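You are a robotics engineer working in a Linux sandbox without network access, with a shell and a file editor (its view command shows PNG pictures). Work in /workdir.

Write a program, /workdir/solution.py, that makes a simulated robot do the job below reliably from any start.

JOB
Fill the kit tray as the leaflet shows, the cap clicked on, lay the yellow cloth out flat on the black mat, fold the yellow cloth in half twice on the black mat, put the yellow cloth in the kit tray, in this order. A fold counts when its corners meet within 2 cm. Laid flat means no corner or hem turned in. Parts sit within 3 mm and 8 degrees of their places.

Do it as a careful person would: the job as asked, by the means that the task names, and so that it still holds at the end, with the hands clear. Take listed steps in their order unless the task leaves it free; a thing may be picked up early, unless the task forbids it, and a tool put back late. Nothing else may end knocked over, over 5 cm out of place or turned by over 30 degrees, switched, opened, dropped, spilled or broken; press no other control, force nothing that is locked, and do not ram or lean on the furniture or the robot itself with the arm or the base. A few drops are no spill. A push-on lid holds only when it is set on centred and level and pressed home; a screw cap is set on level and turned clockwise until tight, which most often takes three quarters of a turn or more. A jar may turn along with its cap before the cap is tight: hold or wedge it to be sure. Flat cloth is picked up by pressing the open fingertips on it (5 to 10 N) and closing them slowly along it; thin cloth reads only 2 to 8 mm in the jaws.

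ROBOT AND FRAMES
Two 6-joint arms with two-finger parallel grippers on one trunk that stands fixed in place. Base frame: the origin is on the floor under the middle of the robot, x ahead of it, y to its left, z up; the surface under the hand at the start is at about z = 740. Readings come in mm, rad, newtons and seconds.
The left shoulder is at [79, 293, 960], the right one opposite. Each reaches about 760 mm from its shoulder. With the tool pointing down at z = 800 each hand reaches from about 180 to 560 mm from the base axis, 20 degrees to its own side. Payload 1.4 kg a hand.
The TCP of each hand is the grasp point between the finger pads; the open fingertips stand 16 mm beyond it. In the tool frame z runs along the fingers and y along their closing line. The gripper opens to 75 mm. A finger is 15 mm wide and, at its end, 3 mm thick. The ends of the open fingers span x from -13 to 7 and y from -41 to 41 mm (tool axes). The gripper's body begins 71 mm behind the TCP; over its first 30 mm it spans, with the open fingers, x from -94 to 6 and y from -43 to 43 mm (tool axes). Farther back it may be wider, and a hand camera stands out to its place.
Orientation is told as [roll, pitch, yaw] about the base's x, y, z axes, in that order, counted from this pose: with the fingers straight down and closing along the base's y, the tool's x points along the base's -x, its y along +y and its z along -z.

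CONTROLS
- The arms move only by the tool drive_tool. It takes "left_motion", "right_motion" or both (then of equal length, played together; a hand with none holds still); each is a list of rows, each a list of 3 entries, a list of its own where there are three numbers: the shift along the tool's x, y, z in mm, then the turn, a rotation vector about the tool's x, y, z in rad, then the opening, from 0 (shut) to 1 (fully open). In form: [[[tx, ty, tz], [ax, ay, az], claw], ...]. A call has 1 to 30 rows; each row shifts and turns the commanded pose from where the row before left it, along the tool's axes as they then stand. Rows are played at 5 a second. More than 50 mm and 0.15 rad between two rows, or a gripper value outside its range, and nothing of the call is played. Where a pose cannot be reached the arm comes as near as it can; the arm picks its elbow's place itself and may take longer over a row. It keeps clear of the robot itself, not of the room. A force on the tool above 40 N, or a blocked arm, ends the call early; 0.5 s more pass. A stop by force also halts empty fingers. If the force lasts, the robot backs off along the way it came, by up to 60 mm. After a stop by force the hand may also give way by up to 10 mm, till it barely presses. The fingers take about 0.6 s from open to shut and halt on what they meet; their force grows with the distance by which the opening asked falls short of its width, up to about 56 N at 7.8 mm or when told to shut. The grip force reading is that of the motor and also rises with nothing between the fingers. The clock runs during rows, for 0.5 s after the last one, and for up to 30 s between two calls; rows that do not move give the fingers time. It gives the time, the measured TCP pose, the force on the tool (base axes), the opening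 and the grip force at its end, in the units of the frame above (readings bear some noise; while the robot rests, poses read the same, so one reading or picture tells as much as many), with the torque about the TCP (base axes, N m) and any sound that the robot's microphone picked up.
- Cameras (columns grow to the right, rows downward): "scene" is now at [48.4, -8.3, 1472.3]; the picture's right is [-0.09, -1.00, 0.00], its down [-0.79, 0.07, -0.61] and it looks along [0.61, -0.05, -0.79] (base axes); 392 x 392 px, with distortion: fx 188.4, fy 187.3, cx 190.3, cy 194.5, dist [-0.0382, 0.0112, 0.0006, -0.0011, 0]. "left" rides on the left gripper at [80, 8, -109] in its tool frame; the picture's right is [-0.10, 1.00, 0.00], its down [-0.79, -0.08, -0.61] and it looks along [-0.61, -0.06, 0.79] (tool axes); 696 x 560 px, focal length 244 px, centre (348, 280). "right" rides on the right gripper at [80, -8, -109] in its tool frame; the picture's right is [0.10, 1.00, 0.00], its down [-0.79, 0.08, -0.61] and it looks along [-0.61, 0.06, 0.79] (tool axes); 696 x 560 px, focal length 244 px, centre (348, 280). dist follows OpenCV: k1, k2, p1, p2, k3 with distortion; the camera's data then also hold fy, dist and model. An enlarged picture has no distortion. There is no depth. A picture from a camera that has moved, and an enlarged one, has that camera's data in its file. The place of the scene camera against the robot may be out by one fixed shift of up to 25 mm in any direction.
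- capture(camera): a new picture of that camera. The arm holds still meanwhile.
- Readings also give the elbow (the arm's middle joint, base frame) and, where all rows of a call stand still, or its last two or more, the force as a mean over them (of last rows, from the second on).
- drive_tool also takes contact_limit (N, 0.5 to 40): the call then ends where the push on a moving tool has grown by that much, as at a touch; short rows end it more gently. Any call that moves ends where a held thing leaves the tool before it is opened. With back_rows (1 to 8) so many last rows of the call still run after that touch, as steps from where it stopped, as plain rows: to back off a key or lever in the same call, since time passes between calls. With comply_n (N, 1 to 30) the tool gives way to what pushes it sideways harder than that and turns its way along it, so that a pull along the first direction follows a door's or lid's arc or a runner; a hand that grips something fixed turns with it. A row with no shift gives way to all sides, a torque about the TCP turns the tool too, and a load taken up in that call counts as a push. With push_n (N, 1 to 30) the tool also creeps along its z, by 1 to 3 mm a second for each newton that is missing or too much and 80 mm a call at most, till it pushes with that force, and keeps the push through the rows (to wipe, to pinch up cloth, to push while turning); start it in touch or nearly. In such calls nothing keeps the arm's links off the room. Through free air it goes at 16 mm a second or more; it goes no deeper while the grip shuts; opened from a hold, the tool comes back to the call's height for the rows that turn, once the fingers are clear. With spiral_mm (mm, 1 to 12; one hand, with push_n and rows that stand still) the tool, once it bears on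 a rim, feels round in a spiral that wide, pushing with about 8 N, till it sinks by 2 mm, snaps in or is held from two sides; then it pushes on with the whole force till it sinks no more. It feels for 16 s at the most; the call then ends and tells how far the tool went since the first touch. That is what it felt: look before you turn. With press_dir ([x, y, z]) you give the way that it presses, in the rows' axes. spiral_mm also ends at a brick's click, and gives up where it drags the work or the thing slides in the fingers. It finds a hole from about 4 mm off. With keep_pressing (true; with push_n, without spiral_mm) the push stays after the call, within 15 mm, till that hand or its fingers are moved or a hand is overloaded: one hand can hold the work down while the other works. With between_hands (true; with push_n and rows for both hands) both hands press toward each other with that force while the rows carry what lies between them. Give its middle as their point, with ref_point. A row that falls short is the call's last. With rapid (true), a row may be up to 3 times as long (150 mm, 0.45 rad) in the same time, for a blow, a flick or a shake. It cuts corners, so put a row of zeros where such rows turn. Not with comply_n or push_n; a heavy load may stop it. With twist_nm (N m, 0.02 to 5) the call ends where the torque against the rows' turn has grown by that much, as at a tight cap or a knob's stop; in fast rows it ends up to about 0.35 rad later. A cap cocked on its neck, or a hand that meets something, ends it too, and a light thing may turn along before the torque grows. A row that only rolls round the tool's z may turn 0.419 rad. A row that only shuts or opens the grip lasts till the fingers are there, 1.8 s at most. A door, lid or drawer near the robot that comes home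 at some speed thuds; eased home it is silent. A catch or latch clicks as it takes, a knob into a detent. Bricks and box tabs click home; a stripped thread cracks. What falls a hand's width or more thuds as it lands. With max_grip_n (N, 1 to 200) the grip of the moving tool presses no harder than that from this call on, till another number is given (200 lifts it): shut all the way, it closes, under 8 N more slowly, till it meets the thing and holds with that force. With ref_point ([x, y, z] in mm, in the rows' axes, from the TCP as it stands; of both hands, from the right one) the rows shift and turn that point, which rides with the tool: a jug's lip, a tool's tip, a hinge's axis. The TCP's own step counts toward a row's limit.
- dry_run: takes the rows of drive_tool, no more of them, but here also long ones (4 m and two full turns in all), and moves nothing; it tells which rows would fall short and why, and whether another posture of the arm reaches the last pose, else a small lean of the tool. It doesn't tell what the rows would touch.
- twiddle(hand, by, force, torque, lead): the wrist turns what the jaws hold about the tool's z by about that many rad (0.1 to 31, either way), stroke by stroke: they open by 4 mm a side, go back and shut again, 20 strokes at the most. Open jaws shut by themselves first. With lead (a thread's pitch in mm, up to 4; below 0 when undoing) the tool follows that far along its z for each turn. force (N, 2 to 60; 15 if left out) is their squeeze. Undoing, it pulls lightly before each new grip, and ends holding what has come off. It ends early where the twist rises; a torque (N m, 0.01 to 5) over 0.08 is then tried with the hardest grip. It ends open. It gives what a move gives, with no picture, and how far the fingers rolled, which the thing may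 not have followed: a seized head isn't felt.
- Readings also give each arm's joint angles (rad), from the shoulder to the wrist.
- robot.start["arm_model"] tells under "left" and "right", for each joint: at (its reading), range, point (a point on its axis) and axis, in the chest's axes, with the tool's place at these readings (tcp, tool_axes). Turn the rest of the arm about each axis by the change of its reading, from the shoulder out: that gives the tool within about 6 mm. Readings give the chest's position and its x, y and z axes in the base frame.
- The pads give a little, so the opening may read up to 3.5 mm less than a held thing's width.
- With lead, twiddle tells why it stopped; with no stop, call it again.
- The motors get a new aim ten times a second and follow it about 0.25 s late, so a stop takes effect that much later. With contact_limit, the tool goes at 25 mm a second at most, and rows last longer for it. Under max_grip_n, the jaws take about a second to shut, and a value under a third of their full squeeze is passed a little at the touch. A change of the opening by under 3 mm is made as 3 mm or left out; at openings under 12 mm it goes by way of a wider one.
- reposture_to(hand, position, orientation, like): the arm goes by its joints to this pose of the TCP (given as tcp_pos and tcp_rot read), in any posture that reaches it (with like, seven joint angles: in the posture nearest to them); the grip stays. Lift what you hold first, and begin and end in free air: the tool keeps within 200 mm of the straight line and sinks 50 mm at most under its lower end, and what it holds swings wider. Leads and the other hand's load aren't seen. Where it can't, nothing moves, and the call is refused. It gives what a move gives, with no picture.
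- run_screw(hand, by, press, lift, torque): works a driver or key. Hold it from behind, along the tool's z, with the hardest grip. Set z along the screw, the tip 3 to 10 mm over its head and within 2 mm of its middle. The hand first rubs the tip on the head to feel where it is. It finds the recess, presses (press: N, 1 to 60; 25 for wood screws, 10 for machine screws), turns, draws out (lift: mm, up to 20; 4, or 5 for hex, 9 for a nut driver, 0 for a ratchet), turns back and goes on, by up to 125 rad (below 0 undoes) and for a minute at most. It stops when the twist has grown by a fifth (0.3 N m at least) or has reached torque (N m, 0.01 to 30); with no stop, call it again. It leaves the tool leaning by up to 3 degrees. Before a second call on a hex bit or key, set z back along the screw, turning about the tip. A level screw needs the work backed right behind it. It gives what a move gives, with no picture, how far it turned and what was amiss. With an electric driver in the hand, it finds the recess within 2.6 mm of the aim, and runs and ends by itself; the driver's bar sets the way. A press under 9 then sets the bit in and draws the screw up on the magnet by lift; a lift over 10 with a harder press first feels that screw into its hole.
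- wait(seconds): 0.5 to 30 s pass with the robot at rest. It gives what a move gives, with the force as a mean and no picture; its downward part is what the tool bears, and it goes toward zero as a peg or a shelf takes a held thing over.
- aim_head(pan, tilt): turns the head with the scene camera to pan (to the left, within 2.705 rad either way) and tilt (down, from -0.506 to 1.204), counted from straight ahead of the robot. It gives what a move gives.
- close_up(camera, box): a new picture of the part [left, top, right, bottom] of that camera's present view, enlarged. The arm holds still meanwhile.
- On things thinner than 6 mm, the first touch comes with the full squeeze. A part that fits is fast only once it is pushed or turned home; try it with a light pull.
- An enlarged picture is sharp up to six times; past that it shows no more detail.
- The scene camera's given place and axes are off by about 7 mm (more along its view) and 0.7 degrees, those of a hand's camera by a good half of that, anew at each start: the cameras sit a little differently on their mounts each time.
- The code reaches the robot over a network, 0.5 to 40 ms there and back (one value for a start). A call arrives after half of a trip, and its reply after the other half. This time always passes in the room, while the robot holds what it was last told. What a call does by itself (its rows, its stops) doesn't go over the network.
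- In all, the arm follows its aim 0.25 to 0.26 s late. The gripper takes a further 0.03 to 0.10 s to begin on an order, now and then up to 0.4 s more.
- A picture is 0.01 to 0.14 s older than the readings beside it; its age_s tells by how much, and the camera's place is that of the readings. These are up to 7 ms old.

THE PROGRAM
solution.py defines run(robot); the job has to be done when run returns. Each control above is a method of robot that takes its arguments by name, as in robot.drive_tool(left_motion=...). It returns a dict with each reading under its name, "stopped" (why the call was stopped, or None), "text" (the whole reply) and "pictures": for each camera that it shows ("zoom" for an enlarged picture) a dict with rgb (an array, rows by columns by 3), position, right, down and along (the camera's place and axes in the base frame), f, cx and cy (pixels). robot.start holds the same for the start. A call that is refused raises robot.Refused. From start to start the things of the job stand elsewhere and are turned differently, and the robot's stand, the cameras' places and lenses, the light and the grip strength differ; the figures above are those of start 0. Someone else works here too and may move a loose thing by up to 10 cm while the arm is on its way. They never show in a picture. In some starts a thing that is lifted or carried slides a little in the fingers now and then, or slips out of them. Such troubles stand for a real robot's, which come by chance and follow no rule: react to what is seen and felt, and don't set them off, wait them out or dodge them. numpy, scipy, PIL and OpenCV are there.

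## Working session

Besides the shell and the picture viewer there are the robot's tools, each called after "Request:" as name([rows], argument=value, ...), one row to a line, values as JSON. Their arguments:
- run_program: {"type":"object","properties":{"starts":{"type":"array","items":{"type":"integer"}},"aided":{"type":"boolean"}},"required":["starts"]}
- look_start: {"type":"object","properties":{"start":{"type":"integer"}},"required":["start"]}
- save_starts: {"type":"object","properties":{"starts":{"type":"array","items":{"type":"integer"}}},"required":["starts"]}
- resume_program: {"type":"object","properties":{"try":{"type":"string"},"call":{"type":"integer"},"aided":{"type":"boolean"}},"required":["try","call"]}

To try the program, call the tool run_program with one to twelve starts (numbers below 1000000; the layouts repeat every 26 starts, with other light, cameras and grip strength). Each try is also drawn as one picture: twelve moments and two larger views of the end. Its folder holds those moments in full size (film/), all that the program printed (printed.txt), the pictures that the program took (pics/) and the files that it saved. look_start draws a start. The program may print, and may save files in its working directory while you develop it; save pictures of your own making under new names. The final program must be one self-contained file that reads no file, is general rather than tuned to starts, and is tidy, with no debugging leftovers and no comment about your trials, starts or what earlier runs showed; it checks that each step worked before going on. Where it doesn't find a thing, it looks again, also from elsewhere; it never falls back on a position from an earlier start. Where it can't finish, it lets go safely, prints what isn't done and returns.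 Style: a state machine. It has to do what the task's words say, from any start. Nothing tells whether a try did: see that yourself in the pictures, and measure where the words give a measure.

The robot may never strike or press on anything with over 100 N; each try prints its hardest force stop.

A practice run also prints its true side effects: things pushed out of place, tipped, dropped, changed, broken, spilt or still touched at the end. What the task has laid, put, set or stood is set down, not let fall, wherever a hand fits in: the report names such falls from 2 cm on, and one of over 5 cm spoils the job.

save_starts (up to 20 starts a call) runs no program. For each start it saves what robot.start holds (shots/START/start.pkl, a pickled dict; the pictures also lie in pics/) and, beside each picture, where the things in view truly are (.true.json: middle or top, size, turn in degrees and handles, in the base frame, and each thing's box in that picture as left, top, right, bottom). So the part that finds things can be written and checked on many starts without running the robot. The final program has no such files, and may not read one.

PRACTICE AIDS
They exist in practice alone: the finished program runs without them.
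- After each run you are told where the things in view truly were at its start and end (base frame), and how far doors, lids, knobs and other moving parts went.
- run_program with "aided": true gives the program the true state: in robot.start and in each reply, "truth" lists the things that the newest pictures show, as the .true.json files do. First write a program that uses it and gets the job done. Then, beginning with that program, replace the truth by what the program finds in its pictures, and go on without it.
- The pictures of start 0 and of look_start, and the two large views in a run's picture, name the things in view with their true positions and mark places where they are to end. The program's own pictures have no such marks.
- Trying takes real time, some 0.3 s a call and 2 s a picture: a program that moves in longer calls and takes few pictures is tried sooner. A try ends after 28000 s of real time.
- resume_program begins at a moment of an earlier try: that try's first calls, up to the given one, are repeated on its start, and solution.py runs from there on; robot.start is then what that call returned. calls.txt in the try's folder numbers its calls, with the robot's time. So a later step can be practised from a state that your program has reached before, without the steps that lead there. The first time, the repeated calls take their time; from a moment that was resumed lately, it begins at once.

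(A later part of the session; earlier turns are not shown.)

```bash
cd /workdir; cat src/60_cloth_moves.py; cat src/55_cloth_sight.py
```

```text
# ---------------------------------------------------------------- handling cloth

PINCH_GAP = 50.0
APART = 22.0                                # the least gap between the two arms


def crowding(gaps):
    """What it costs that the two arms come this near each other."""
    return np.where(gaps > APART, np.clip((APART + 35 - gaps) / 50, 0, 1) ** 2, np.inf)


def tcp_for(tips, axes):
    """The TCP that puts the lowest point of the shut fingertips at tips."""
    return tips - axes @ [-3.0, 0.0, TIP] + UP * 10 * np.abs(axes[..., 2, :1])


def cheapest_pair(options):
    """The cost and the numbers of the cheapest among one or two arms' (costs, balls) that keep them apart, or None."""
    if min(len(costs) for costs, _ in options) == 0:
        return None
    if len(options) == 1:
        return options[0][0].min(), [options[0][0].argmin()]
    for count, enough in ((1, 0.02), (14, 0.3), (50, np.inf)):
        few = [np.argsort(costs)[np.unique((np.linspace(0, 1, count) ** 3 * (len(costs) - 1)).astype(int))] for costs, _ in options]
        (first, (ones, radii)), (second, (others, _)) = options
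        gaps = ball_gap((ones[few[0], None], radii), (others[None, few[1]], radii))
        sums = first[few[0], None] + second[few[1]] + crowding(gaps.reshape(*gaps.shape[:2], -1).min(-1))
        if sums.min() - first.min() - second.min() < enough:
            return sums.min(), [numbers[i] for numbers, i in zip(few, np.unravel_index(sums.argmin(), sums.shape))]
    return None


class ClothHands:
    """Pinches cloth and carries it along paths of the fingertips."""

    TURN, TILT, ROLL = grid(np.arange(-4, 5) * 0.2, np.arange(-9, 13) * 0.1, np.arange(-4, 5) * 0.24)
    SWIVELS = Rotation.from_euler("ZXY", np.stack([TURN, ROLL, -TILT], -1)).as_matrix()

    def __init__(self, rig):
        self.rig = rig
        self.yaw, self.axes, self.bite = {}, {}, {}
        self.holding = set()

    def tip(self, arm):
        position, axes = arm.goal
        return position - tcp_for(np.zeros(3), axes)

    def can_touch(self, arm, spots, axes, opening, room=0.12):
        """For any number of spots and axes, whether the fingers can come down on the bench there and touch nothing else."""
        rig, positions = self.rig, tcp_for(at(spots), axes)
        good = rig.allows(arm, positions, axes, room, 10) & rig.allows(arm, positions + UP * 58, axes, room, 10)
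        good[good] = rig.clearance(positions[good], axes[good], skim=40, gap=opening) > 6
        return good

    def postures(self, arm, xy, closing, leeway, senses):
        """The costs, yaws and axes of the ways to pinch at xy with the jaws shutting along the line closing."""
        out = heading(xy - arm.base)
        offs = np.arange(-int(leeway / 0.1), int(leeway / 0.1) + 1) * 0.1
        yaws = heading(closing) + np.concatenate([offs + sense * np.pi / 2 for sense in senses])
        yaw, tilt = grid(out + wrap(yaws - out), np.arange(-0.5, 0.96, 0.05))
        axes = hand_axes(yaw, tilt)
        good = self.can_touch(arm, xy, axes, PINCH_GAP)
        for shift in (25, -15):
            good &= self.rig.allows(arm, tcp_for(at(xy + towards(out) * shift, 50), axes), axes)
        cost = 0.5 * np.abs(tilt) + 0.1 * (yaw - out) ** 2 + 4 * (towards(yaw) @ closing) ** 2
        return cost[good], yaw[good], axes[good]

    def plan(self, spots, closings, leeway=0.0, senses=None):
        """The cost and each hand's (yaw, axes) for pinching at {arm: xy}, or None.

        A hand that is named in senses must face to that side of its closing line."""
        ways = {arm: self.postures(arm, xy, closings[arm], leeway, [senses[arm]] if arm in (senses or ()) else [1, -1])
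                for arm, xy in spots.items()}
        best = cheapest_pair([(cost, arm.balls(tcp_for(at(spots[arm]), axes), axes)) for arm, (cost, _, axes) in ways.items()])
        return best and (best[0], {arm: (ways[arm][1][i], ways[arm][2][i]) for arm, i in zip(ways, best[1])})

    def pose(self, arm, xy, height):
        return tcp_for(at(xy, height), self.axes[arm]), self.axes[arm]

    def slide(self, strokes, push, gaps=None, rows=7, others=None):
        """Press the fingertips on the bench and draw them along {arm: (from, to)} while the jaws go through gaps."""
        paths = dict(others or {})
        for arm, (start, end) in strokes.items():
            touches = self.rig.joint_path(arm, [self.pose(arm, xy, 2) for xy in np.linspace(start, end, rows + 1)])
            paths[arm] = [q + arm.give(q, -UP * push) for q in touches]
        claws = None if gaps is None else dict.fromkeys(strokes, np.linspace(*gaps, rows + 1) / FULL_GAP)
        return self.rig.play(paths, claws)

    def shove_plan(self, tracks, turn):
        """The cost and the hands' axes for drawing fingertips along {arm: points} while they turn, or None.

        A hand that does it alone has its jaws open, so both of its fingertips must be level."""
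        options, ways = [], {}
        for arm, points in tracks.items():
            out = np.arctan2(*(points - arm.base).T[::-1])
            swing, tilt = grid(np.arange(-6, 7) * 0.3, np.arange(0, 0.91, 0.15))
            axes = hand_axes(out.mean() + swing[:, None] + turn * np.linspace(-0.5, 0.5, len(points)), tilt[:, None],
                             out if len(tracks) == 2 else None)
            good = self.can_touch(arm, points, axes, 0 if len(tracks) == 2 else 64).all(1)
            ways[arm], some = axes[good], [0, len(points) // 2, -1]
            balls = arm.balls(tcp_for(at(points), axes[good])[:, some], axes[good][:, some])
            options.append(((0.5 * tilt + 0.1 * swing ** 2)[good], balls))
        best = cheapest_pair(options)
        return best and (best[0], {arm: ways[arm][i] for arm, i in zip(ways, best[1])})

    def shove(self, tracks, axes, push=4.0):
        """Press the fingertips on the cloth and draw it along {arm: points}."""
        rig, starts = self.rig, {arm: points[0] for arm, points in tracks.items()}
        self.approach(starts, {arm: (0, axes[arm][0]) for arm in tracks}, 0 if len(tracks) == 2 else 64)
        self.hover(starts, 16)
        rig.settle(*starts, within=2.5)
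        self.hover(starts, 2, step=6)
        self.slide({arm: (xy, xy) for arm, xy in starts.items()}, push, rows=1)
        aims = {arm: points[-1] for arm, points in tracks.items()}
        ends = {arm: aims[arm] + self.touch(arm) - starts[arm] for arm in tracks}
        touches = {arm: rig.joint_path(arm, zip(tcp_for(at(tracks[arm], 2), axes[arm]), axes[arm])) for arm in tracks}
        rig.play({arm: [q + arm.give(q, -UP * push) for q in touches[arm]] for arm in tracks})
        self.axes = {arm: axes[arm][-1] for arm in tracks}
        for _ in range(3):
            strokes = {arm: (xy, xy + ends[arm] - self.touch(arm)) for arm, xy in aims.items()}
            if max(norm(end - start) for start, end in strokes.values()) < 2:
                break
            self.slide(strokes, push, rows=1)
            aims = {arm: end for arm, (_, end) in strokes.items()}
        self.rise({arm: self.touch(arm) for arm in tracks})

    def rise(self, spots):
        """Stop pressing at {arm: xy} and lift the hands off the cloth."""
        self.hover(spots, 4, step=50)
        self.rig.play({arm: np.linspace(arm.aim, self.rig.raised(arm, arm.aim, 45), 5)[1:] for arm in spots})

    def touch(self, arm):
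        """Where over the bench the fingertips are."""
        position, axes = arm.pose
        return (position - tcp_for(np.zeros(3), axes))[:2]

    def hover(self, spots, height, **options):
        self.follow({arm: [self.pose(arm, xy, height)] for arm, xy in spots.items()}, **options)

    def follow(self, goals, **options):
        if not self.rig.move(goals, **options):
            raise Trouble("a hand was stopped on its way: " + str(self.rig.reply["stopped"]))

    def adopt(self, ways):
        for arm, way in ways.items():
            self.yaw[arm], self.axes[arm] = way

    def approach(self, spots, ways, opening, waiting=None):
        """Swing the hands to over {arm: xy}, while another may go to wait at the joint readings {arm: q}."""
        self.adopt(ways)
        goals = {arm: self.rig.joint_path(arm, [self.pose(arm, xy, 60)])[0] for arm, xy in spots.items()} | (waiting or {})
        self.rig.swing(goals, claws=dict.fromkeys(goals, opening / FULL_GAP))

    def pinch(self, spots, opening, push=6.0, slack=None):
        """Pinch the cloth at {arm: xy}, while a hand that holds it already gives way by {arm: shift}; True if all hold it."""
        rig, still = self.rig, {arm: (xy, xy) for arm, xy in spots.items()}
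        self.hover(spots, 16, claws=dict.fromkeys(spots, opening / FULL_GAP))
        rig.settle(*spots, within=2.5)
        self.hover(spots, 2, step=6)
        self.slide(still, push, rows=2)
        self.holding |= set(spots)
        others = {arm: rig.joint_path(arm, [(arm.goal[0] + shift * min(i / 5, 1), arm.goal[1]) for i in range(1, 9)])
                  for arm, shift in (slack or {}).items()}
        if not self.slide(still, push, (opening, 0), others=others):
            rig.sync(*spots)
            self.slide(still, push, (0, 0), 4)
        self.hover(spots, 8, claws=dict.fromkeys(spots, 0))
        return self.holds(*spots)

    def best_pinch(self, arm, near, outward, opening, give):
        """The spot and the (yaw, axes) that pinch the cloth the farthest outward, as the hand's camera shows it; or None."""
        rig, other, options = self.rig, self.rig.other(arm), []
        turns, tilt = np.array([0, -0.3, 0.3, -0.6, 0.6]), np.arcsin(-self.axes[arm][2, 0])
        rests = [other.balls(other.goal[0] + shift, other.goal[1]) for shift in (0, give)]
        for turn, spots in zip(turns, pinch_spots(rig.hand_view(arm), near, outward, towards(self.yaw[arm] + turns + np.pi / 2), opening)):
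            index, change = grid(np.arange(len(spots)), np.arange(-3, 4) * 0.12)
            spots, axes = spots[index], hand_axes(self.yaw[arm] + turn, np.clip(tilt + change, -0.5, 1.0))
            good = self.can_touch(arm, spots, axes, opening, 0.05) & (rig.mat.local(spots)[:, 0] > -MAT_HALF[0] - 3)
            for height, rest in itertools.product((0, 55), rests):
                good[good] = ball_gap(arm.balls(tcp_for(at(spots[good], height), axes[good]), axes[good]), rest) > APART - 6
            merits = spots @ outward - 25 * abs(turn) - 8 * np.abs(change)
            options += [(merits[i], spots[i], (self.yaw[arm] + turn, axes[i])) for i in np.flatnonzero(good)]
        return max(options, key=lambda option: option[0])[1:] if options else None

    def take(self, arm, near, outward, opening, give=np.zeros(3)):
        """With the hand hovering near it, pinch the point of the cloth that juts outward; True if it holds.

        The other hand gives way by so much meanwhile."""
        for _ in range(3):
            found = self.best_pinch(arm, near, outward, opening, give)
            if found is None:
                return log('   no spot', arm.name)
            log('   take', arm.name, (found[0] - near).round(), round(found[1][0] - self.yaw[arm], 2))
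            near, (self.yaw[arm], self.axes[arm]) = found
            self.hover({arm: near}, 50, claws={arm: opening / FULL_GAP})
            if self.pinch({arm: near}, opening, slack={self.rig.other(arm): give} if give.any() else None):
                self.bite[arm] = opening
                return True
            opening, give = opening + 10, np.zeros(3)
            self.hover({arm: near}, 55, claws={arm: opening / FULL_GAP})
            self.holding.discard(arm)
        return False

    def spread(self, outward, opening=PINCH_GAP):
        """Let go by undoing the pinch: press on the cloth and draw the outer fingers along {arm: outward}."""
        self.axes = {arm: arm.goal[1] for arm in outward}
        spots = {arm: self.tip(arm)[:2] for arm in outward}
        ends = {}
        for arm, axes in self.axes.items():
            ends[arm] = spots[arm] + axes[:2, 1] * np.sign(axes[:2, 1] @ outward[arm]) * (opening / 2 + 5)
        self.hover(spots, 2, step=6)
        self.slide({arm: (xy, xy) for arm, xy in spots.items()}, 4, rows=2)
        self.slide({arm: (spots[arm], ends[arm]) for arm in spots}, 4, (0, opening + 8))
        self.holding -= set(spots)
        self.rise(ends)

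    def holds(self, *arms):
        return all(0.5 < arm.gap < 25 for arm in arms)

    def carry_axes(self, arm, tip, turn, last, level=False, trail=None):
        """The hand's possible axes with its fingertips at tip, what they cost in twist of the cloth, and the arm's balls."""
        axes = rot_z(self.yaw[arm] + turn) @ self.SWIVELS @ rot_z(-self.yaw[arm]) @ self.axes[arm]
        cost = self.TURN ** 2 + 0.5 * self.TILT ** 2 + 0.5 * self.ROLL ** 2
        if level and last:
            cost = np.where(self.ROLL == 0, cost + 8 * self.TURN ** 2, np.inf)
        if trail is not None:
            lean = self.ROLL * (left_of(towards(self.yaw[arm] + turn)) @ trail)
            cost = cost + 30 * (self.TURN ** 2 + self.TILT ** 2) + (0.75 - lean) * (0.5 + 4 * last)
        good = cost < np.inf
        good[good] = self.rig.allows(arm, tcp_for(tip, axes[good]), axes[good], 0.16, 13)
        for side, height in itertools.product((-28, 28), (2, 50)) if level and last else ():
            good[good] = self.rig.allows(arm, tcp_for(at(tip[:2] + axes[good, :2, 1] * side, height), axes[good]), axes[good], 0.05, 8)
        return axes[good], cost[good], arm.balls(tcp_for(tip, axes[good]), axes[good])

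    def carry_cost(self, paths, turns, **ending):
        """What it costs to take the hands, turned by turns, along {arm: points}; inf if they cannot go there."""
        stations, total = list(zip(*paths.values())), 0.0
        for i, turn in reversed(list(enumerate(np.broadcast_to(turns, len(stations))))):
            best = cheapest_pair([self.carry_axes(arm, tip, turn, i == len(stations) - 1, **ending)[1:]
                                  for arm, tip in zip(paths, stations[i])])
            if best is None:
                return np.inf
            total += best[0] / len(stations)
        return total

    def carry(self, paths, turn=0.0, step=20.0, **ending):
        """Take the fingertips along {arm: points} while the hands turn.

        Level ends with both fingertips equally high; with trail, the fingers lean that way to lay the ridge over."""
        points = np.array([[self.tip(arm)] + list(path) for arm, path in paths.items()])
        way = np.r_[0, np.cumsum(norm(np.diff(points, axis=1)).max(0) + 1e-6)]
        marks = np.concatenate([np.linspace(a, b, int((b - a) / 50) + 2)[1:] for a, b in zip(way, way[1:])])
        tips = np.array([[np.interp(marks, way, values) for values in path.T] for path in points]).transpose(2, 0, 1)
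        options, choices = [], []
        for mark, station in zip(marks, tips):
            options.append([self.carry_axes(arm, tip, turn * mark / way[-1], mark == marks[-1], **ending) for arm, tip in zip(paths, station)])
            best = cheapest_pair([option[1:] for option in options[-1]])
            if best is None:
                raise Trouble(f"the cloth cannot be carried to {np.round(station.mean(0))}")
            choices.append(best[1])
        goals = {}
        for k, arm in enumerate(paths):
            before, total, backs = arm.goal[1][None], np.zeros(1), []
            for option, choice in zip(options, choices):
                axes, cost, balls = option[k]
                if len(paths) == 2:
                    centres, radii = option[1 - k][2]
                    cost = cost + np.minimum(crowding(ball_gap(balls, (centres[choice[1 - k]], radii))), 100)
                sums = total + 4 * (3 - axes.reshape(-1, 9) @ before.reshape(-1, 9).T)
                before, total = axes, sums.min(1) + cost
                backs.append(sums.argmin(1))
            index, goals[arm] = total.argmin(), []
            for station, option, choice, back in list(zip(tips, options, choices, backs))[::-1]:
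                choice[k], axes, index = index, option[k][0][index], back[index]
                goals[arm].insert(0, (tcp_for(station[k], axes), axes))
            self.yaw[arm], self.axes[arm] = self.yaw[arm] + turn, rot_z(turn) @ self.axes[arm]
        self.follow(goals, step=step)

    def withdraw(self, *arms):
        """Let go of a ridge that lies on its side: open a little and draw the fingers back."""
        self.rig.grip(dict.fromkeys(arms, 0.25), 3)
        self.holding -= set(arms)
        backs = {arm: (arm.goal[0] - arm.goal[1][:, 2] * 30, arm.goal[1]) for arm in arms}
        self.rig.move({arm: [back, (back[0] + UP * 50, back[1])] for arm, back in backs.items()}, step=10)

    def lower(self, arms):
        """Bring the hands that hold the cloth down to the bench, over the mat if they can get there; True if they did."""
        mat = self.rig.mat
        for within in (60, 0, np.inf):
            tips = np.array([self.tip(arm) for arm in arms])
            if tips[:, 2].max() < TABLE_Z + 40:
                return True
            offset = at(mat.world(np.clip(mat.local(tips.mean(0)), -within, within)), 25) - tips.mean(0)
            with contextlib.suppress(Trouble):
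                self.carry({arm: [tip + offset * [1, 1, 0], tip + offset] for arm, tip in zip(arms, tips)})
                return True
        return False

    def let_go(self):
        """Set the cloth down; if two hands cannot do that, one of them leaves it to the other."""
        while self.holding:
            arms = [arm for arm in self.rig.arms if arm in self.holding]
            arms = arms if self.lower(arms) else arms[:1]
            self.rig.grip(dict.fromkeys(arms, 0.6), 5)
            self.holding -= set(arms)
            self.rig.park(*arms)

# ---------------------------------------------------------------- seeing cloth

SIDE = 250.0                                # of the square cloth
OUTLINE_BLUR = 1.5                          # outlines in pictures lie this far outside the cloth


def yellowness(rgb):
    return (np.minimum(rgb[..., 0], 1.5 * rgb[..., 1]) - rgb[..., 2] - np.maximum(rgb[..., 1] - rgb[..., 0], 0)) / (rgb.mean(-1) + 30)


def resample(contour, step=1.0):
    """Evenly spaced points along a closed contour."""
    closed = np.vstack([contour, contour[:1]])
    way = np.r_[0, np.cumsum(norm(np.diff(closed, axis=0)))]
    marks = np.arange(0, way[-1] - step / 2, step)
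    return np.stack([np.interp(marks, way, values) for values in closed.T], -1)


def area(contour):
    return cross2(contour, np.roll(contour, -1, 0)).sum() / 2


def cloth_outline(views, height, middle, half, cell):
    """The counter-clockwise outline of the largest yellow thing round middle, taken to lie at this height, or None;
    and those points of it where it goes on out of sight."""
    steps = np.arange(-half, half, cell)
    points = at(middle + np.stack(np.meshgrid(steps, steps), -1), height)
    yellow, seen = np.zeros((2,) + points.shape[:2], bool)
    for view in views:
        pixels = view.project(points)
        fresh = view.sees(pixels) & ~seen
        yellow[fresh], seen = sample(yellowness(view.rgb), pixels[fresh]) > 0.6, seen | fresh
    mask = ndimage.binary_opening(yellow).astype(np.uint8)
    contours = cv2.findContours(mask, cv2.RETR_EXTERNAL, cv2.CHAIN_APPROX_NONE)[0]
    contour = max(contours, key=cv2.contourArea, default=None)
    if contour is None or cv2.contourArea(contour) * cell ** 2 < 2500:
        return None, None
    columns, rows = contour[:, 0].T
    outline = ndimage.gaussian_filter1d(points[rows, columns, :2], 1.2, axis=0, mode="wrap")
    cut = ndimage.binary_dilation(~seen, iterations=3, border_value=1)[rows, columns]
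    return resample(outline if area(outline) > 0 else outline[::-1]), outline[cut]


class Corner:
    """A jutting point of an outline, and the belief that it is one of the cloth's own corners.

    Such a corner is sharp and evenly lit, whereas the end of a fold is blunt and shaded."""

    def __init__(self, outline, index, views):
        self.index, self.xy = index, outline[index]
        self.ahead, self.behind = (unit(outline[(index + sense * np.arange(14, 24)) % len(outline)].mean(0)
                                        - outline[(index + sense * np.arange(2, 8)) % len(outline)].mean(0)) for sense in (1, -1))
        self.inward = towards(heading(self.ahead) + (heading(self.behind) - heading(self.ahead)) % (2 * np.pi) / 2)
        offsets = np.stack(np.meshgrid(*[np.arange(-36, 37.0)] * 2), -1)
        points, near = at(self.xy + offsets, 3), norm(offsets) < 36
        view = max(views, key=lambda view: view.sees(view.project(points)).sum())
        pixels = view.project(points)
        inside = ndimage.binary_erosion(sample(yellowness(view.rgb), pixels) > 0.6, iterations=2) & near & view.sees(pixels)
        light = ndimage.gaussian_filter(np.log(sample(view.gray, pixels) + 1) * inside, 1.2)[inside]
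        shading = np.std(light / ndimage.gaussian_filter(inside * 1.0, 1.2)[inside]) if inside.sum() > 40 else 1.0
        width = norm(outline[(index + 40) % len(outline)] - outline[index - 40])
        self.belief = expit(4.2 - 15.2 * inside.sum() / near.sum() - 0.68 * np.log(shading + 0.005) - width / 30)


def find_corners(outline, views):
    before, after = np.roll(outline, 9, 0) - outline, np.roll(outline, -9, 0) - outline
    bend = np.arctan2(cross2(-before, after), np.sum(-before * after, -1))
    peaks = (bend == ndimage.maximum_filter1d(bend, 21, mode="wrap")) & (bend > 0.45)
    return [Corner(outline, index, views) for index in np.flatnonzero(peaks)]


def pinch_spots(view, near, outward, lines, opening):
    """For each closing line, the outmost places round near where both open fingertips land on the cloth."""
    steps = np.arange(-100, 101.0)
    cells = near + np.stack(np.meshgrid(steps, steps, indexing="ij"), -1)
    pixels = view.project(at(cells, 2))
    cloth = (sample(yellowness(view.rgb), pixels) > 0.6) & view.sees(pixels)
    depth = ndimage.distance_transform_edt(ndimage.binary_closing(cloth, iterations=2))
    for line in lines:
        firm = np.min([ndimage.shift(depth, line * share * opening, order=1) for share in (-0.5, 0, 0.5)], 0) >= 9
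        spots = cells[firm & (norm(cells - near) < 65)]
        spots = spots[np.argsort(-spots @ outward)]
        yield spots[np.unique((np.linspace(0, 1, 50) ** 2 * (len(spots) - 1)).astype(int))[:len(spots)]]


class Sheet:
    """The outline of the cloth as it lies, and the four-sided shape that fits it.

    Seen along the heading nearest to yaw, the corners are far left, near left, near right and far right."""

    def __init__(self, outline, yaw=0.0):
        self.outline, self.area = outline, area(outline)
        centre, _, angle = cv2.minAreaRect(outline.astype(np.float32))
        frame = Frame(centre, yaw + wrap(4 * (np.radians(angle) - yaw)) / 4)
        self.tips = (frame.local(outline) @ box_corners([1, 1]).T).argmax(0)
        lines = []
        for first, last in zip(self.tips, np.roll(self.tips, -1)):
            count = max((last - first) % len(outline), 12)
            points = outline[(first + np.arange(count // 10, count - count // 10)) % len(outline)]
            fit = cv2.fitLine(points.astype(np.float32), cv2.DIST_HUBER, 1.0, 0.01, 0.01).ravel().astype(float)
            along = fit[:2] * np.sign(fit[:2] @ (points[-1] - points[0]))
            lines.append((fit[2:] + left_of(along) * OUTLINE_BLUR, along))
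        self.corners = np.array([a + u * cross2(b - a, v) / max(cross2(u, v), 0.3)
                                 for (a, u), (b, v) in zip(lines[-1:] + lines, lines)])
        self.centre = self.corners.mean(0)
        self.edges = np.roll(self.corners, -1, 0) - self.corners
        self.sides = norm(self.edges)
        self.diagonals = norm(self.corners[:2] - self.corners[2:])
        self.frame = Frame(self.centre, heading(self.edges[2] - self.edges[0] + left_of(self.edges[1] - self.edges[3])))
        self.half = np.array([self.sides[::2].mean(), self.sides[1::2].mean()]) / 2
        self.nicks = np.array([norm(outline - corner).min() for corner in self.corners])
        misses = np.abs(np.min(cross2(unit(self.edges), outline[:, None] - self.corners), 1) + OUTLINE_BLUR)
        self.bulge = misses[(norm(outline[:, None] - self.corners) > 1.5 * self.nicks + 15).all(1)].max(initial=0)

    @property
    def open(self):
        """Whether it is the whole square, but for ripples and tucked corners."""
        return np.abs(self.sides - SIDE).max() < 22 and self.area > SIDE ** 2 * 0.96 and self.nicks.max() < 36 and self.bulge < 11

    @property
    def flat(self):
        """Whether it is the whole square, with no corner or hem turned in."""
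        return (self.open and np.abs(self.sides - SIDE - 2).max() < 7 and np.ptp(self.diagonals) < 8
                and self.nicks.max() < 5 and self.bulge < 7)

    @property
    def quartered(self):
        """Whether it is folded twice, with the corners meeting."""
        return np.abs(self.half - 63).max() < 14
```

```bash
cd /workdir; cat src/59_parts.py
```

```text
# ---------------------------------------------------------------- handling the parts

class Hold:
    """A way for an arm to hold a part: the hand's axes, and the TCP's place against the part's foot."""

    def __init__(self, arm, part, pose, axes, offset):
        self.arm, self.part, self.pose, self.axes, self.offset = arm, part, pose, axes, offset


class PartHands:
    """Picks up the parts, stands them on the bench, and puts them in their places."""

    TILTS = np.r_[np.arange(-9, 11) * 0.1, 1.1, 1.15, 1.2, 1.23]
    STAND_OFF = 70.0

    def __init__(self, rig, bench):
        self.rig, self.bench = rig, bench
        self.part = self.inside = None

    def holds(self, arm, part, pose, rise):
        """For each tilt of the hand against the part: the cost (inf if there is none), axes and offset of the best hold."""
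        foot, axis = pose
        swings = np.arange(-9, 10) * 0.2 if axis[2] > 0.7 else np.zeros(2)
        facings = at(towards(heading(foot[:2] - arm.base) + swings), -TABLE_Z) if axis[2] > 0.7 else np.array([UP, -UP])
        tilts = self.TILTS[:, None, None]
        x, z = -facings * np.cos(tilts) - axis * np.sin(tilts), facings * np.sin(tilts) - axis * np.cos(tilts)
        axes = np.stack([x, np.cross(z, x), z], -1)
        # The fingertips stay above the foam; the flattest holds, for far parts, take them high up and by the fingertips.
        along = (3 if part is CAP else Tray.FOAM - Tray.FLOOR + 5) + TIP * np.cos(tilts) + 10 * np.abs(np.sin(tilts))
        position = foot + np.where(tilts > 1.05, axis * min(part.height - 10, 60) - z * 9, axis * along)
        position = position + UP * np.maximum(tcp_for(at([0, 0], 3), axes) - position, 0)
        outward = at(unit(foot[:2] - arm.base), -TABLE_Z) * np.where(tilts > 1.05, 2, 6)
        stations = np.array([position + outward, position + UP * rise, position - z * self.STAND_OFF])
        room = arm.rough_joints(stations, axes)[1].min(0)
        good, clear = room > 0.08, np.zeros(room.shape)
        ignore = (part.name, "foam", "near rim", "far rim") + ("spray",) * (part is CAP and rise > 30)
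        clear[good] = self.rig.clearance(stations[:, good], axes[good], ignore, skim=8, gap=2 * part.radius + 22).min(0)
        cost = 0.06 * swings ** 2 + 0.04 / np.maximum(room, 0.01) + 3 / np.maximum(clear, 0.1)
        cost = np.where(good & (clear > 5), cost, np.inf)
        best = np.arange(len(cost)), self.rig.varied(cost).argmin(1)
        return cost[best] + 0.5 * (self.TILTS - 0.25) ** 2, axes[best], position[best] - foot

    def plan(self, part, source, target, rise):
        """The cost and the holds at both ends for taking a part from one pose to another with one hand."""
        best = (np.inf, None, None)
        for arm in self.rig.arms:
            ends = [self.holds(arm, part, source, 25), self.holds(arm, part, target, rise)]
            cost = ends[0][0] + ends[1][0]
            i = self.rig.varied(cost).argmin()
            if cost[i] < best[0]:
                best = (cost[i], *(Hold(arm, part, pose, end[1][i], end[2][i]) for pose, end in zip((source, target), ends)))
        return best

    def seat_cost(self, part, tray):
        """How awkward it is, at best, to put the part in its place in a tray that stands so."""
        return min(self.holds(arm, part, tray.seat(part), 40)[0].min() for arm in self.rig.arms)

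    def free_spots(self, part):
        """Places on and behind the mat where a part can stand well apart from everything else."""
        spots = self.rig.mat.world(np.stack(grid(np.arange(-110, 241, 50), np.arange(-150, 151, 50)), -1))
        gaps = [norm(np.maximum(np.abs(frame.local(spots)) - half, 0))
                for name, (frame, half, _) in self.rig.obstacles.items() if name != part.name]
        gaps.append(norm(spots[:, None] - self.bench.cloth).min(1))
        return spots[np.min(gaps, 0) > 50]

    def plan_relay(self, part, spots, target):
        """Like plan, by way of that one of the spots from which the part is best taken on to the target."""
        source, best = self.bench.poses[part], (np.inf, None, None)
        for xy in spots:
            cost, *holds = self.plan(part, source, (at(xy), UP), 25)
            if cost < 2 * best[0]:
                cost = 0.3 * cost + min(self.plan(part, (at(xy), UP), target, 40)[0], 10 + norm(xy - target[0][:2]) / 100)
                best = min(best, (cost + norm(xy - source[0][:2]) / 3000, *holds), key=lambda option: option[0])
        return best

    def sight(self, hold):
        """Look at the part from before it; its pose, or None."""
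        arm, part = hold.arm, hold.part
        around = np.vstack([part.hull(*hold.pose) + np.r_[offset, 0] for offset in box_corners([18, 18])])
        return (self.bench.spot(part, self.rig.hand_zoom(arm, around), hold.pose[0], 35)
                or self.bench.spot(part, self.rig.hand_view(arm), hold.pose[0]))

    def pick(self, hold):
        """True if the hand has lifted the part."""
        rig, arm, part, axes = self.rig, hold.arm, hold.part, hold.axes
        back, opening = axes[:, 2] * self.STAND_OFF, (2 * part.radius + 22) / FULL_GAP
        rig.park(rig.other(arm))
        rig.swing({arm: rig.joint_path(arm, [(hold.pose[0] + hold.offset - back, axes)])[0]}, claws={arm: opening})
        pose = self.sight(hold)
        log('   sight', part.name, pose and (pose[0] - hold.pose[0]).round(1))
        if pose is None or norm(pose[0] - hold.pose[0]) > 20 or pose[1] @ hold.pose[1] < 0.97:
            return False
        position = pose[0] + hold.offset
        position = next((position - axes[:, 2] * short for short in (0, 3) if arm.reach((position - axes[:, 2] * short, axes), 0.03) is not None),
                        position - axes[:, 2] * 6)
        rig.line(arm, (position - back * 0.7, axes), (position - back * 0.2, axes), step=12)
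        rig.line(arm, (position, axes), step=7)
        rig.settle(arm, within=3)
        rig.grip({arm: 0}, 7, max_grip_n=30)
        hand = arm.pose
        log('   gap', arm.gap, 'miss', (hand[0] - position).round(1))
        self.part = part
        if abs(arm.gap - 2 * part.radius + 1) > 4:
            self.release(arm)
            return False
        self.bench.put(part, None)
        self.take_in(arm, ((pose[0] - hand[0]) @ hand[1] * [1, 0, 1], unit(pose[1] @ hand[1] * [1, 0, 1])))
        return rig.shift(arm, UP * 25, step=8)

    def take_in(self, arm, inside):
        """Note the part's pose in the tool's axes."""
        self.inside, arm.load = inside, self.part.balls(*inside)

    def held(self, hand):
        return hand[0] + hand[1] @ self.inside[0], hand[1] @ self.inside[1]

    def hand_for(self, axes, pose):
        """The hand's pose, with about these axes, that brings the held part to this pose."""
        axis = axes @ self.inside[1]
        axes = rot(unit(np.cross(axis, pose[1])) * np.arccos(np.clip(axis @ pose[1], -1, 1))) @ axes
        return pose[0] - axes @ self.inside[0], axes

    def measure(self, arm, part):
        """See how the part sits in the fingers; gives the picture, or None if the part is not there."""
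        view = self.rig.hand_zoom(arm, part.hull(*self.held(arm.pose)), 20)
        hand, (foot, axis) = view.hand, self.inside
        grip = -(foot @ axis)

        def pose(x):
            turned = rot([x[4], x[3], 0]) @ axis
            return hand[0] + hand[1] @ (foot + (axis - turned) * grip + x[:3]), hand[1] @ turned

        slips = np.array([np.r_[axis * down + np.cross([0, 1, 0], axis) * out, turn, 0]
                          for down, out, turn in zip(*grid(np.arange(-6, 19, 3), np.arange(-6, 7, 3), np.arange(-3, 4) * 0.1))])
        scores = part.scores(view, *map(np.array, zip(*map(pose, slips))))
        fits = [part.fit(view, lambda x: pose(slip + x), [2.5, 0.4, 2.5, 0.03, 0.005], 4) for slip in (np.zeros(5), slips[scores.argmax()])]
        (seen, direction), share = fits[int(fits[1][1] > fits[0][1] + 0.15)]
        log('   in hand', ((seen - hand[0]) @ hand[1] - foot).round(1), np.degrees(np.cross(axis, direction @ hand[1])).round(1), [round(f[1], 2) for f in fits]); SNAP(view, part.name)
        if share < 0.4:
            return None
        self.take_in(arm, ((seen - hand[0]) @ hand[1], direction @ hand[1]))
        return view

    def release(self, arm):
        rig = self.rig
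        arm.relax()
        rig.grip({arm: arm.claw}, 1)
        rig.grip({arm: (2 * self.part.radius + 20) / FULL_GAP}, 4, max_grip_n=200)
        self.part, arm.load = None, np.empty((0, 4))
        position, axes = arm.goal
        rig.line(arm, (position - axes[:, 2] * self.STAND_OFF, axes), step=12)

    def bring(self, hold, height):
        """Carry the part to this height above its new place; False if it was lost on the way."""
        rig, arm = self.rig, hold.arm
        rig.swing({arm: rig.joint_path(arm, [self.hand_for(hold.axes, (hold.pose[0] + UP * height, hold.pose[1]))])[0]}, step=25)
        return arm.gap > 2 * hold.part.radius - 6

    def set_down(self, hold):
        rig, arm, part = self.rig, hold.arm, hold.part
        if not self.bring(hold, 25):
            return False
        self.measure(arm, part)
        rig.line(arm, self.hand_for(hold.axes, (hold.pose[0] + UP * 8, hold.pose[1])), step=8)
        rig.line(arm, self.hand_for(hold.axes, (hold.pose[0] - UP * 5, hold.pose[1])), step=3)
        self.bench.put(part, (at(self.held(arm.pose)[0]), hold.pose[1]))
        self.release(arm)
        return True

    def put_aside(self, arm):
        """Stand the held part on the nearest free spot that the hand can serve."""
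        position, axes = arm.pose
        for xy in sorted(self.free_spots(self.part), key=lambda spot: norm(spot - position[:2])):
            for turn in heading(xy - arm.base) - heading(axes[:2, 2] - axes[:2, 0]) + np.array([0, 0.5, -0.5, 1, -1]):
                there, turned = self.hand_for(rot_z(turn) @ axes, (at(xy), UP))
                stations = there + np.array([0 * UP, UP * 30, -turned[:, 2] * self.STAND_OFF])
                if self.rig.allows(arm, stations, np.array([turned] * 3), clear=4, skim=8).all():
                    return self.set_down(Hold(arm, self.part, (at(xy), UP), turned, None))
        return False

    def mouth(self, arm, part):
        """The middle of the rim that the held part has to pass, as the hand's camera shows it, or None."""
        rig, tray = self.rig, self.bench.tray
        if part is CAP:
            foot, axis = self.bench.poses[SPRAY]
            view = rig.hand_zoom(arm, SPRAY.hull(foot + axis * 12, axis))
            view.hide(CAP.hull(*self.held(view.hand)))
            view.hide(at(foot[:2] + box_corners([19, 19]), 18), 0)
            (seen, axis), share = SPRAY.fit(view, lambda x: (foot + x[:3], rot([x[3], x[4], 0]) @ UP), [6, 6, 3, 0.015, 0.015], 8)
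            log('   spray', (seen - foot).round(1), np.degrees(axis[:2]).round(1), round(share, 2)); SNAP(view)
            return seen + axis * COLLAR if share > 0.4 else None
        view = rig.hand_zoom(arm, tray.foam_corners())
        for other, place in [(part, self.held(view.hand)), *self.bench.poses.items()]:
            view.hide(other.hull(*place), 3)
        seen, rise, share = tray.fitted(view, 10, 3)
        log('   hole', (seen.hole(part.name) - tray.hole(part.name)).round(1), round(rise, 1), round(share, 2)); SNAP(view)
        return at(seen.hole(part.name), Tray.FOAM + rise) if share > 0.35 else None

    def landing(self, q, arm, height):
        """Where the held part's foot comes to a height if the shoulder alone lowers it, and how each joint moves that point."""
        position, tool, axes, points = arm.true_chain(q)
        foot = self.held((position, tool))[0]
        slopes = np.cross(axes, foot - points)
        fall = slopes[1] / slopes[1, 2]
        return foot + fall * (height - foot[2]), (slopes - np.outer(slopes[:, 2], fall))[:, :2], slopes[1, 2]

    def hover(self, hold, mouth, height):
        """Come down to this height, to where the shoulder alone would lower the part on to the mouth."""
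        arm = hold.arm
        point = mouth + UP * height
        point = point + mouth - self.landing(self.rig.joint_path(arm, [self.hand_for(hold.axes, (point, UP))])[0], arm, mouth[2])[0]
        self.rig.line(arm, *[self.hand_for(hold.axes, (point + UP * rise, UP)) for rise in (8, 0)], step=5)

    def dip(self, arm, mouth, depth):
        """Line the part up over the mouth and lower it by the shoulder alone; True once it is in by this depth."""
        rig = self.rig
        for n in range(16):
            point, slopes, _ = self.landing(arm.q, arm, mouth[2])
            turns = np.zeros(6)
            turns[[0, 3]] = np.linalg.solve(slopes[[0, 3]].T, (mouth - point)[:2])
            turns *= np.abs(turns) * norm(slopes) > 0.5 + 0.02 * n
            if not turns.any():
                break
            arm.nudge(turns)
            rig.grip({arm: arm.claw}, 1)
        point, _, lever = self.landing(arm.q, arm, mouth[2])
        log('   lined up', n, (point - mouth)[:2].round(1), 'height', round(self.held(arm.pose)[0][2] - mouth[2], 1))
        start = np.r_[arm.aim[0], arm.q[1], arm.aim[2:]]
        height = self.held(arm.pose)[0][2] - mouth[2]
        for below in np.arange(depth - 2, depth + 13, 3.5):
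            end = start - np.eye(6)[1] * (height + below) / lever
            rig.play({arm: np.linspace(arm.aim, end, 2 + int(abs((end - arm.aim)[1] * lever) / 4))[1:]})
            if self.held(arm.pose)[0][2] < mouth[2] - depth:
                break
        log('   dipped', below, (self.held(arm.pose)[0] - mouth).round(1), arm.force); TRUTH(G['part'])
        return self.held(arm.pose)[0][2] < mouth[2] - depth

    def gauge(self, arm, part):
        """With the part resting on the rim, its distance from the camera can be told exactly."""
        mouth, view = self.mouth(arm, part), self.measure(arm, part)
        if mouth is None or view is None:
            return False
        foot = self.held(view.hand)[0]
        ray = foot + unit((view.position - foot) * [1, 1, 0]) * part.radius - view.position
        foot = foot + ray * np.clip((mouth[2] - foot[2]) / ray[2], -0.06, 0.06)
        log('   by touch', (foot - mouth).round(1), 'moved', (foot - self.held(view.hand)[0]).round(1))
        self.take_in(arm, ((foot - view.hand[0]) @ view.hand[1], self.inside[1]))
        return True

    def insert(self, hold):
        """Set the part lightly on its hole, or the cap on the spray, with a better aim each time, until it goes home."""
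        rig, arm, part = self.rig, hold.arm, hold.part
        G['part'] = part
        depth, height = (COLLAR - CAP_SEAT, 18) if part is CAP else (Tray.FOAM - Tray.FLOOR, 8)
        if not self.bring(hold, depth + height + 10) or self.measure(arm, part) is None:
            return False
        for lead in (0, 0, 0, 1.2, -1.2, 0, 2.2, -2.2, 0):
            mouth = self.mouth(arm, part)
            if mouth is not None:
                self.hover(hold, mouth, height)
                mouth = self.mouth(arm, part)
            if mouth is None:
                return False
            mouth = mouth + unit((mouth - arm.camera(arm.pose)[0]) * [1, 1, 0]) * lead
            if part is CAP:
                self.dip(arm, mouth + UP * 10, 1)
            if self.dip(arm, mouth, 4):
                break
            found = self.gauge(arm, part)
            arm.relax()
            rig.shift(arm, UP * (height + 10), step=6)
            if not found:
                return False
        else:
            return False
        if not self.press_home(arm, part, mouth[2] - depth):
            return False
        self.bench.put(part, self.bench.seat(part))
        self.release(arm)
        return True

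    def press_home(self, arm, part, level):
        """Lower the part to its seat; the cap is pressed until it snaps on."""
        rig, snaps = self.rig, self.rig.snaps
        arm.relax()
        rig.shift(arm, UP * (level - 2 - self.held(arm.pose)[0][2]), step=4)
        log('   in', round(self.held(arm.pose)[0][2] - level, 1), arm.force, rig.snaps - snaps)
        for force in (6, 10, 15, 22) if part is CAP else (3, 6):
            if rig.snaps > snaps or part is not CAP and self.held(arm.pose)[0][2] < level + 2.5:
                break
            rig.play({arm: np.linspace(arm.aim, arm.q + arm.give(arm.q, -UP * force), 4)[1:]})
            log('   pressed', force, round(self.held(arm.pose)[0][2] - level, 1), arm.force, rig.snaps - snaps)
        TRUTH(part)
        return part is not CAP or rig.snaps > snaps


class Drag:
    """A way for an arm to slide the tray to a target, holding it by a wall of its bed."""

    WALLS = ([([x, y], np.pi / 2) for x in (-92.5, 92.5) for y in (-95, -65, -35, -5)]
             + [([x, -122.5], 0.0) for x in (-60, -20, 20, 60)])
    OPENING = 30.0

    def __init__(self, rig, tray, target):
        self.rig, self.target, self.cost = rig, target, np.inf
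        self.trays = [Tray(tray.xy + (target.xy - tray.xy) * share, tray.yaw + wrap(target.yaw - tray.yaw) * share)
                      for share in np.linspace(0, 1, 6)]
        index, turns, tilts = grid(range(len(self.WALLS)), [0, np.pi], np.arange(-8, 9) * 0.1)
        spots, along = (np.array(values)[index] for values in zip(*self.WALLS))
        axes = np.array([hand_axes(tray.yaw + along + turns, tilts) for tray in self.trays])
        positions = tcp_for(np.array([at(tray.world(spots), 13) for tray in self.trays]), axes)
        loose = [part.name for part in PARTS if not part.name in rig.obstacles or (np.abs(tray.local(rig.obstacles[part.name][0].xy)) > Tray.HALF).any()]
        clear = np.minimum(rig.clearance(positions[0], axes[0], ["bed", "near rim", "far rim", "end rim"] + loose, skim=10, gap=self.OPENING),
                           rig.clearance(positions[-1], axes[-1], [*tray.obstacles(), *(part.name for part in PARTS)], skim=10, gap=self.OPENING))
        for arm in rig.arms:
            room = np.minimum(*(arm.rough_joints(positions - axes[..., 2] * back, axes)[1].min(0) for back in (-8, 60)))
            cost = np.where((room > 0.1) & (clear > 8), 0.5 * tilts ** 2 + 0.08 / np.maximum(room, 0.01) + 3 / np.maximum(clear, 1), np.inf)
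            if cost.min() < self.cost:
                self.cost, self.arm = cost.min(), arm
                self.poses = list(zip(positions[:, cost.argmin()], axes[:, cost.argmin()]))

    def sweeps(self, part, xy):
        """Whether the tray or the hand would come near the part if it stood at these places."""
        balls = Arm.hand_balls(self.OPENING)
        centres = np.vstack([position + balls[:, :3] @ axes.T for position, axes in self.poses])
        beyond = np.stack(np.broadcast_arrays(norm(xy[..., None, :] - centres[:, :2]) - part.radius, centres[:, 2] - TABLE_Z - part.height), -1)
        by_hand = (norm(np.maximum(beyond, 0)) - np.tile(balls[:, 3], len(self.poses))).min(-1)
        by_tray = np.min([norm(np.maximum(np.abs(tray.local(xy)) - Tray.HALF, 0)) for tray in self.trays], 0) - part.radius
        return np.minimum(by_hand, by_tray) < 22

    def run(self):
        """True if the hand got hold of the wall and slid it all the way."""
        rig, arm = self.rig, self.arm
        position, axes = self.poses[0]
        rig.park(rig.other(arm))
        rig.swing({arm: rig.joint_path(arm, [(position - axes[:, 2] * 60, axes)])[0]}, claws={arm: self.OPENING / FULL_GAP})
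        view = rig.hand_zoom(arm, self.trays[0].foam_corners())
        seen, _, share = self.trays[0].fitted(view, 12, 3)
        offset = seen.world(self.trays[0].local(position)) - position[:2]
        log('   tray seen', offset.round(1), round(share, 2)); SNAP(view)
        if norm(offset) > 8 and share > 0.35:
            return False
        rig.line(arm, (position, axes), step=8)
        rig.settle(arm, within=3)
        rig.grip({arm: 0}, 7, max_grip_n=45)
        log('   wall', arm.gap, (arm.pose[0] - position).round(1))
        done = 2 < arm.gap < 9 and rig.line(arm, *self.poses[1:], step=8)
        arm.relax()
        rig.grip({arm: self.OPENING / FULL_GAP}, max_grip_n=200)
        rig.shift(arm, -arm.goal[1][:, 2] * 60, step=12)
        return done
```

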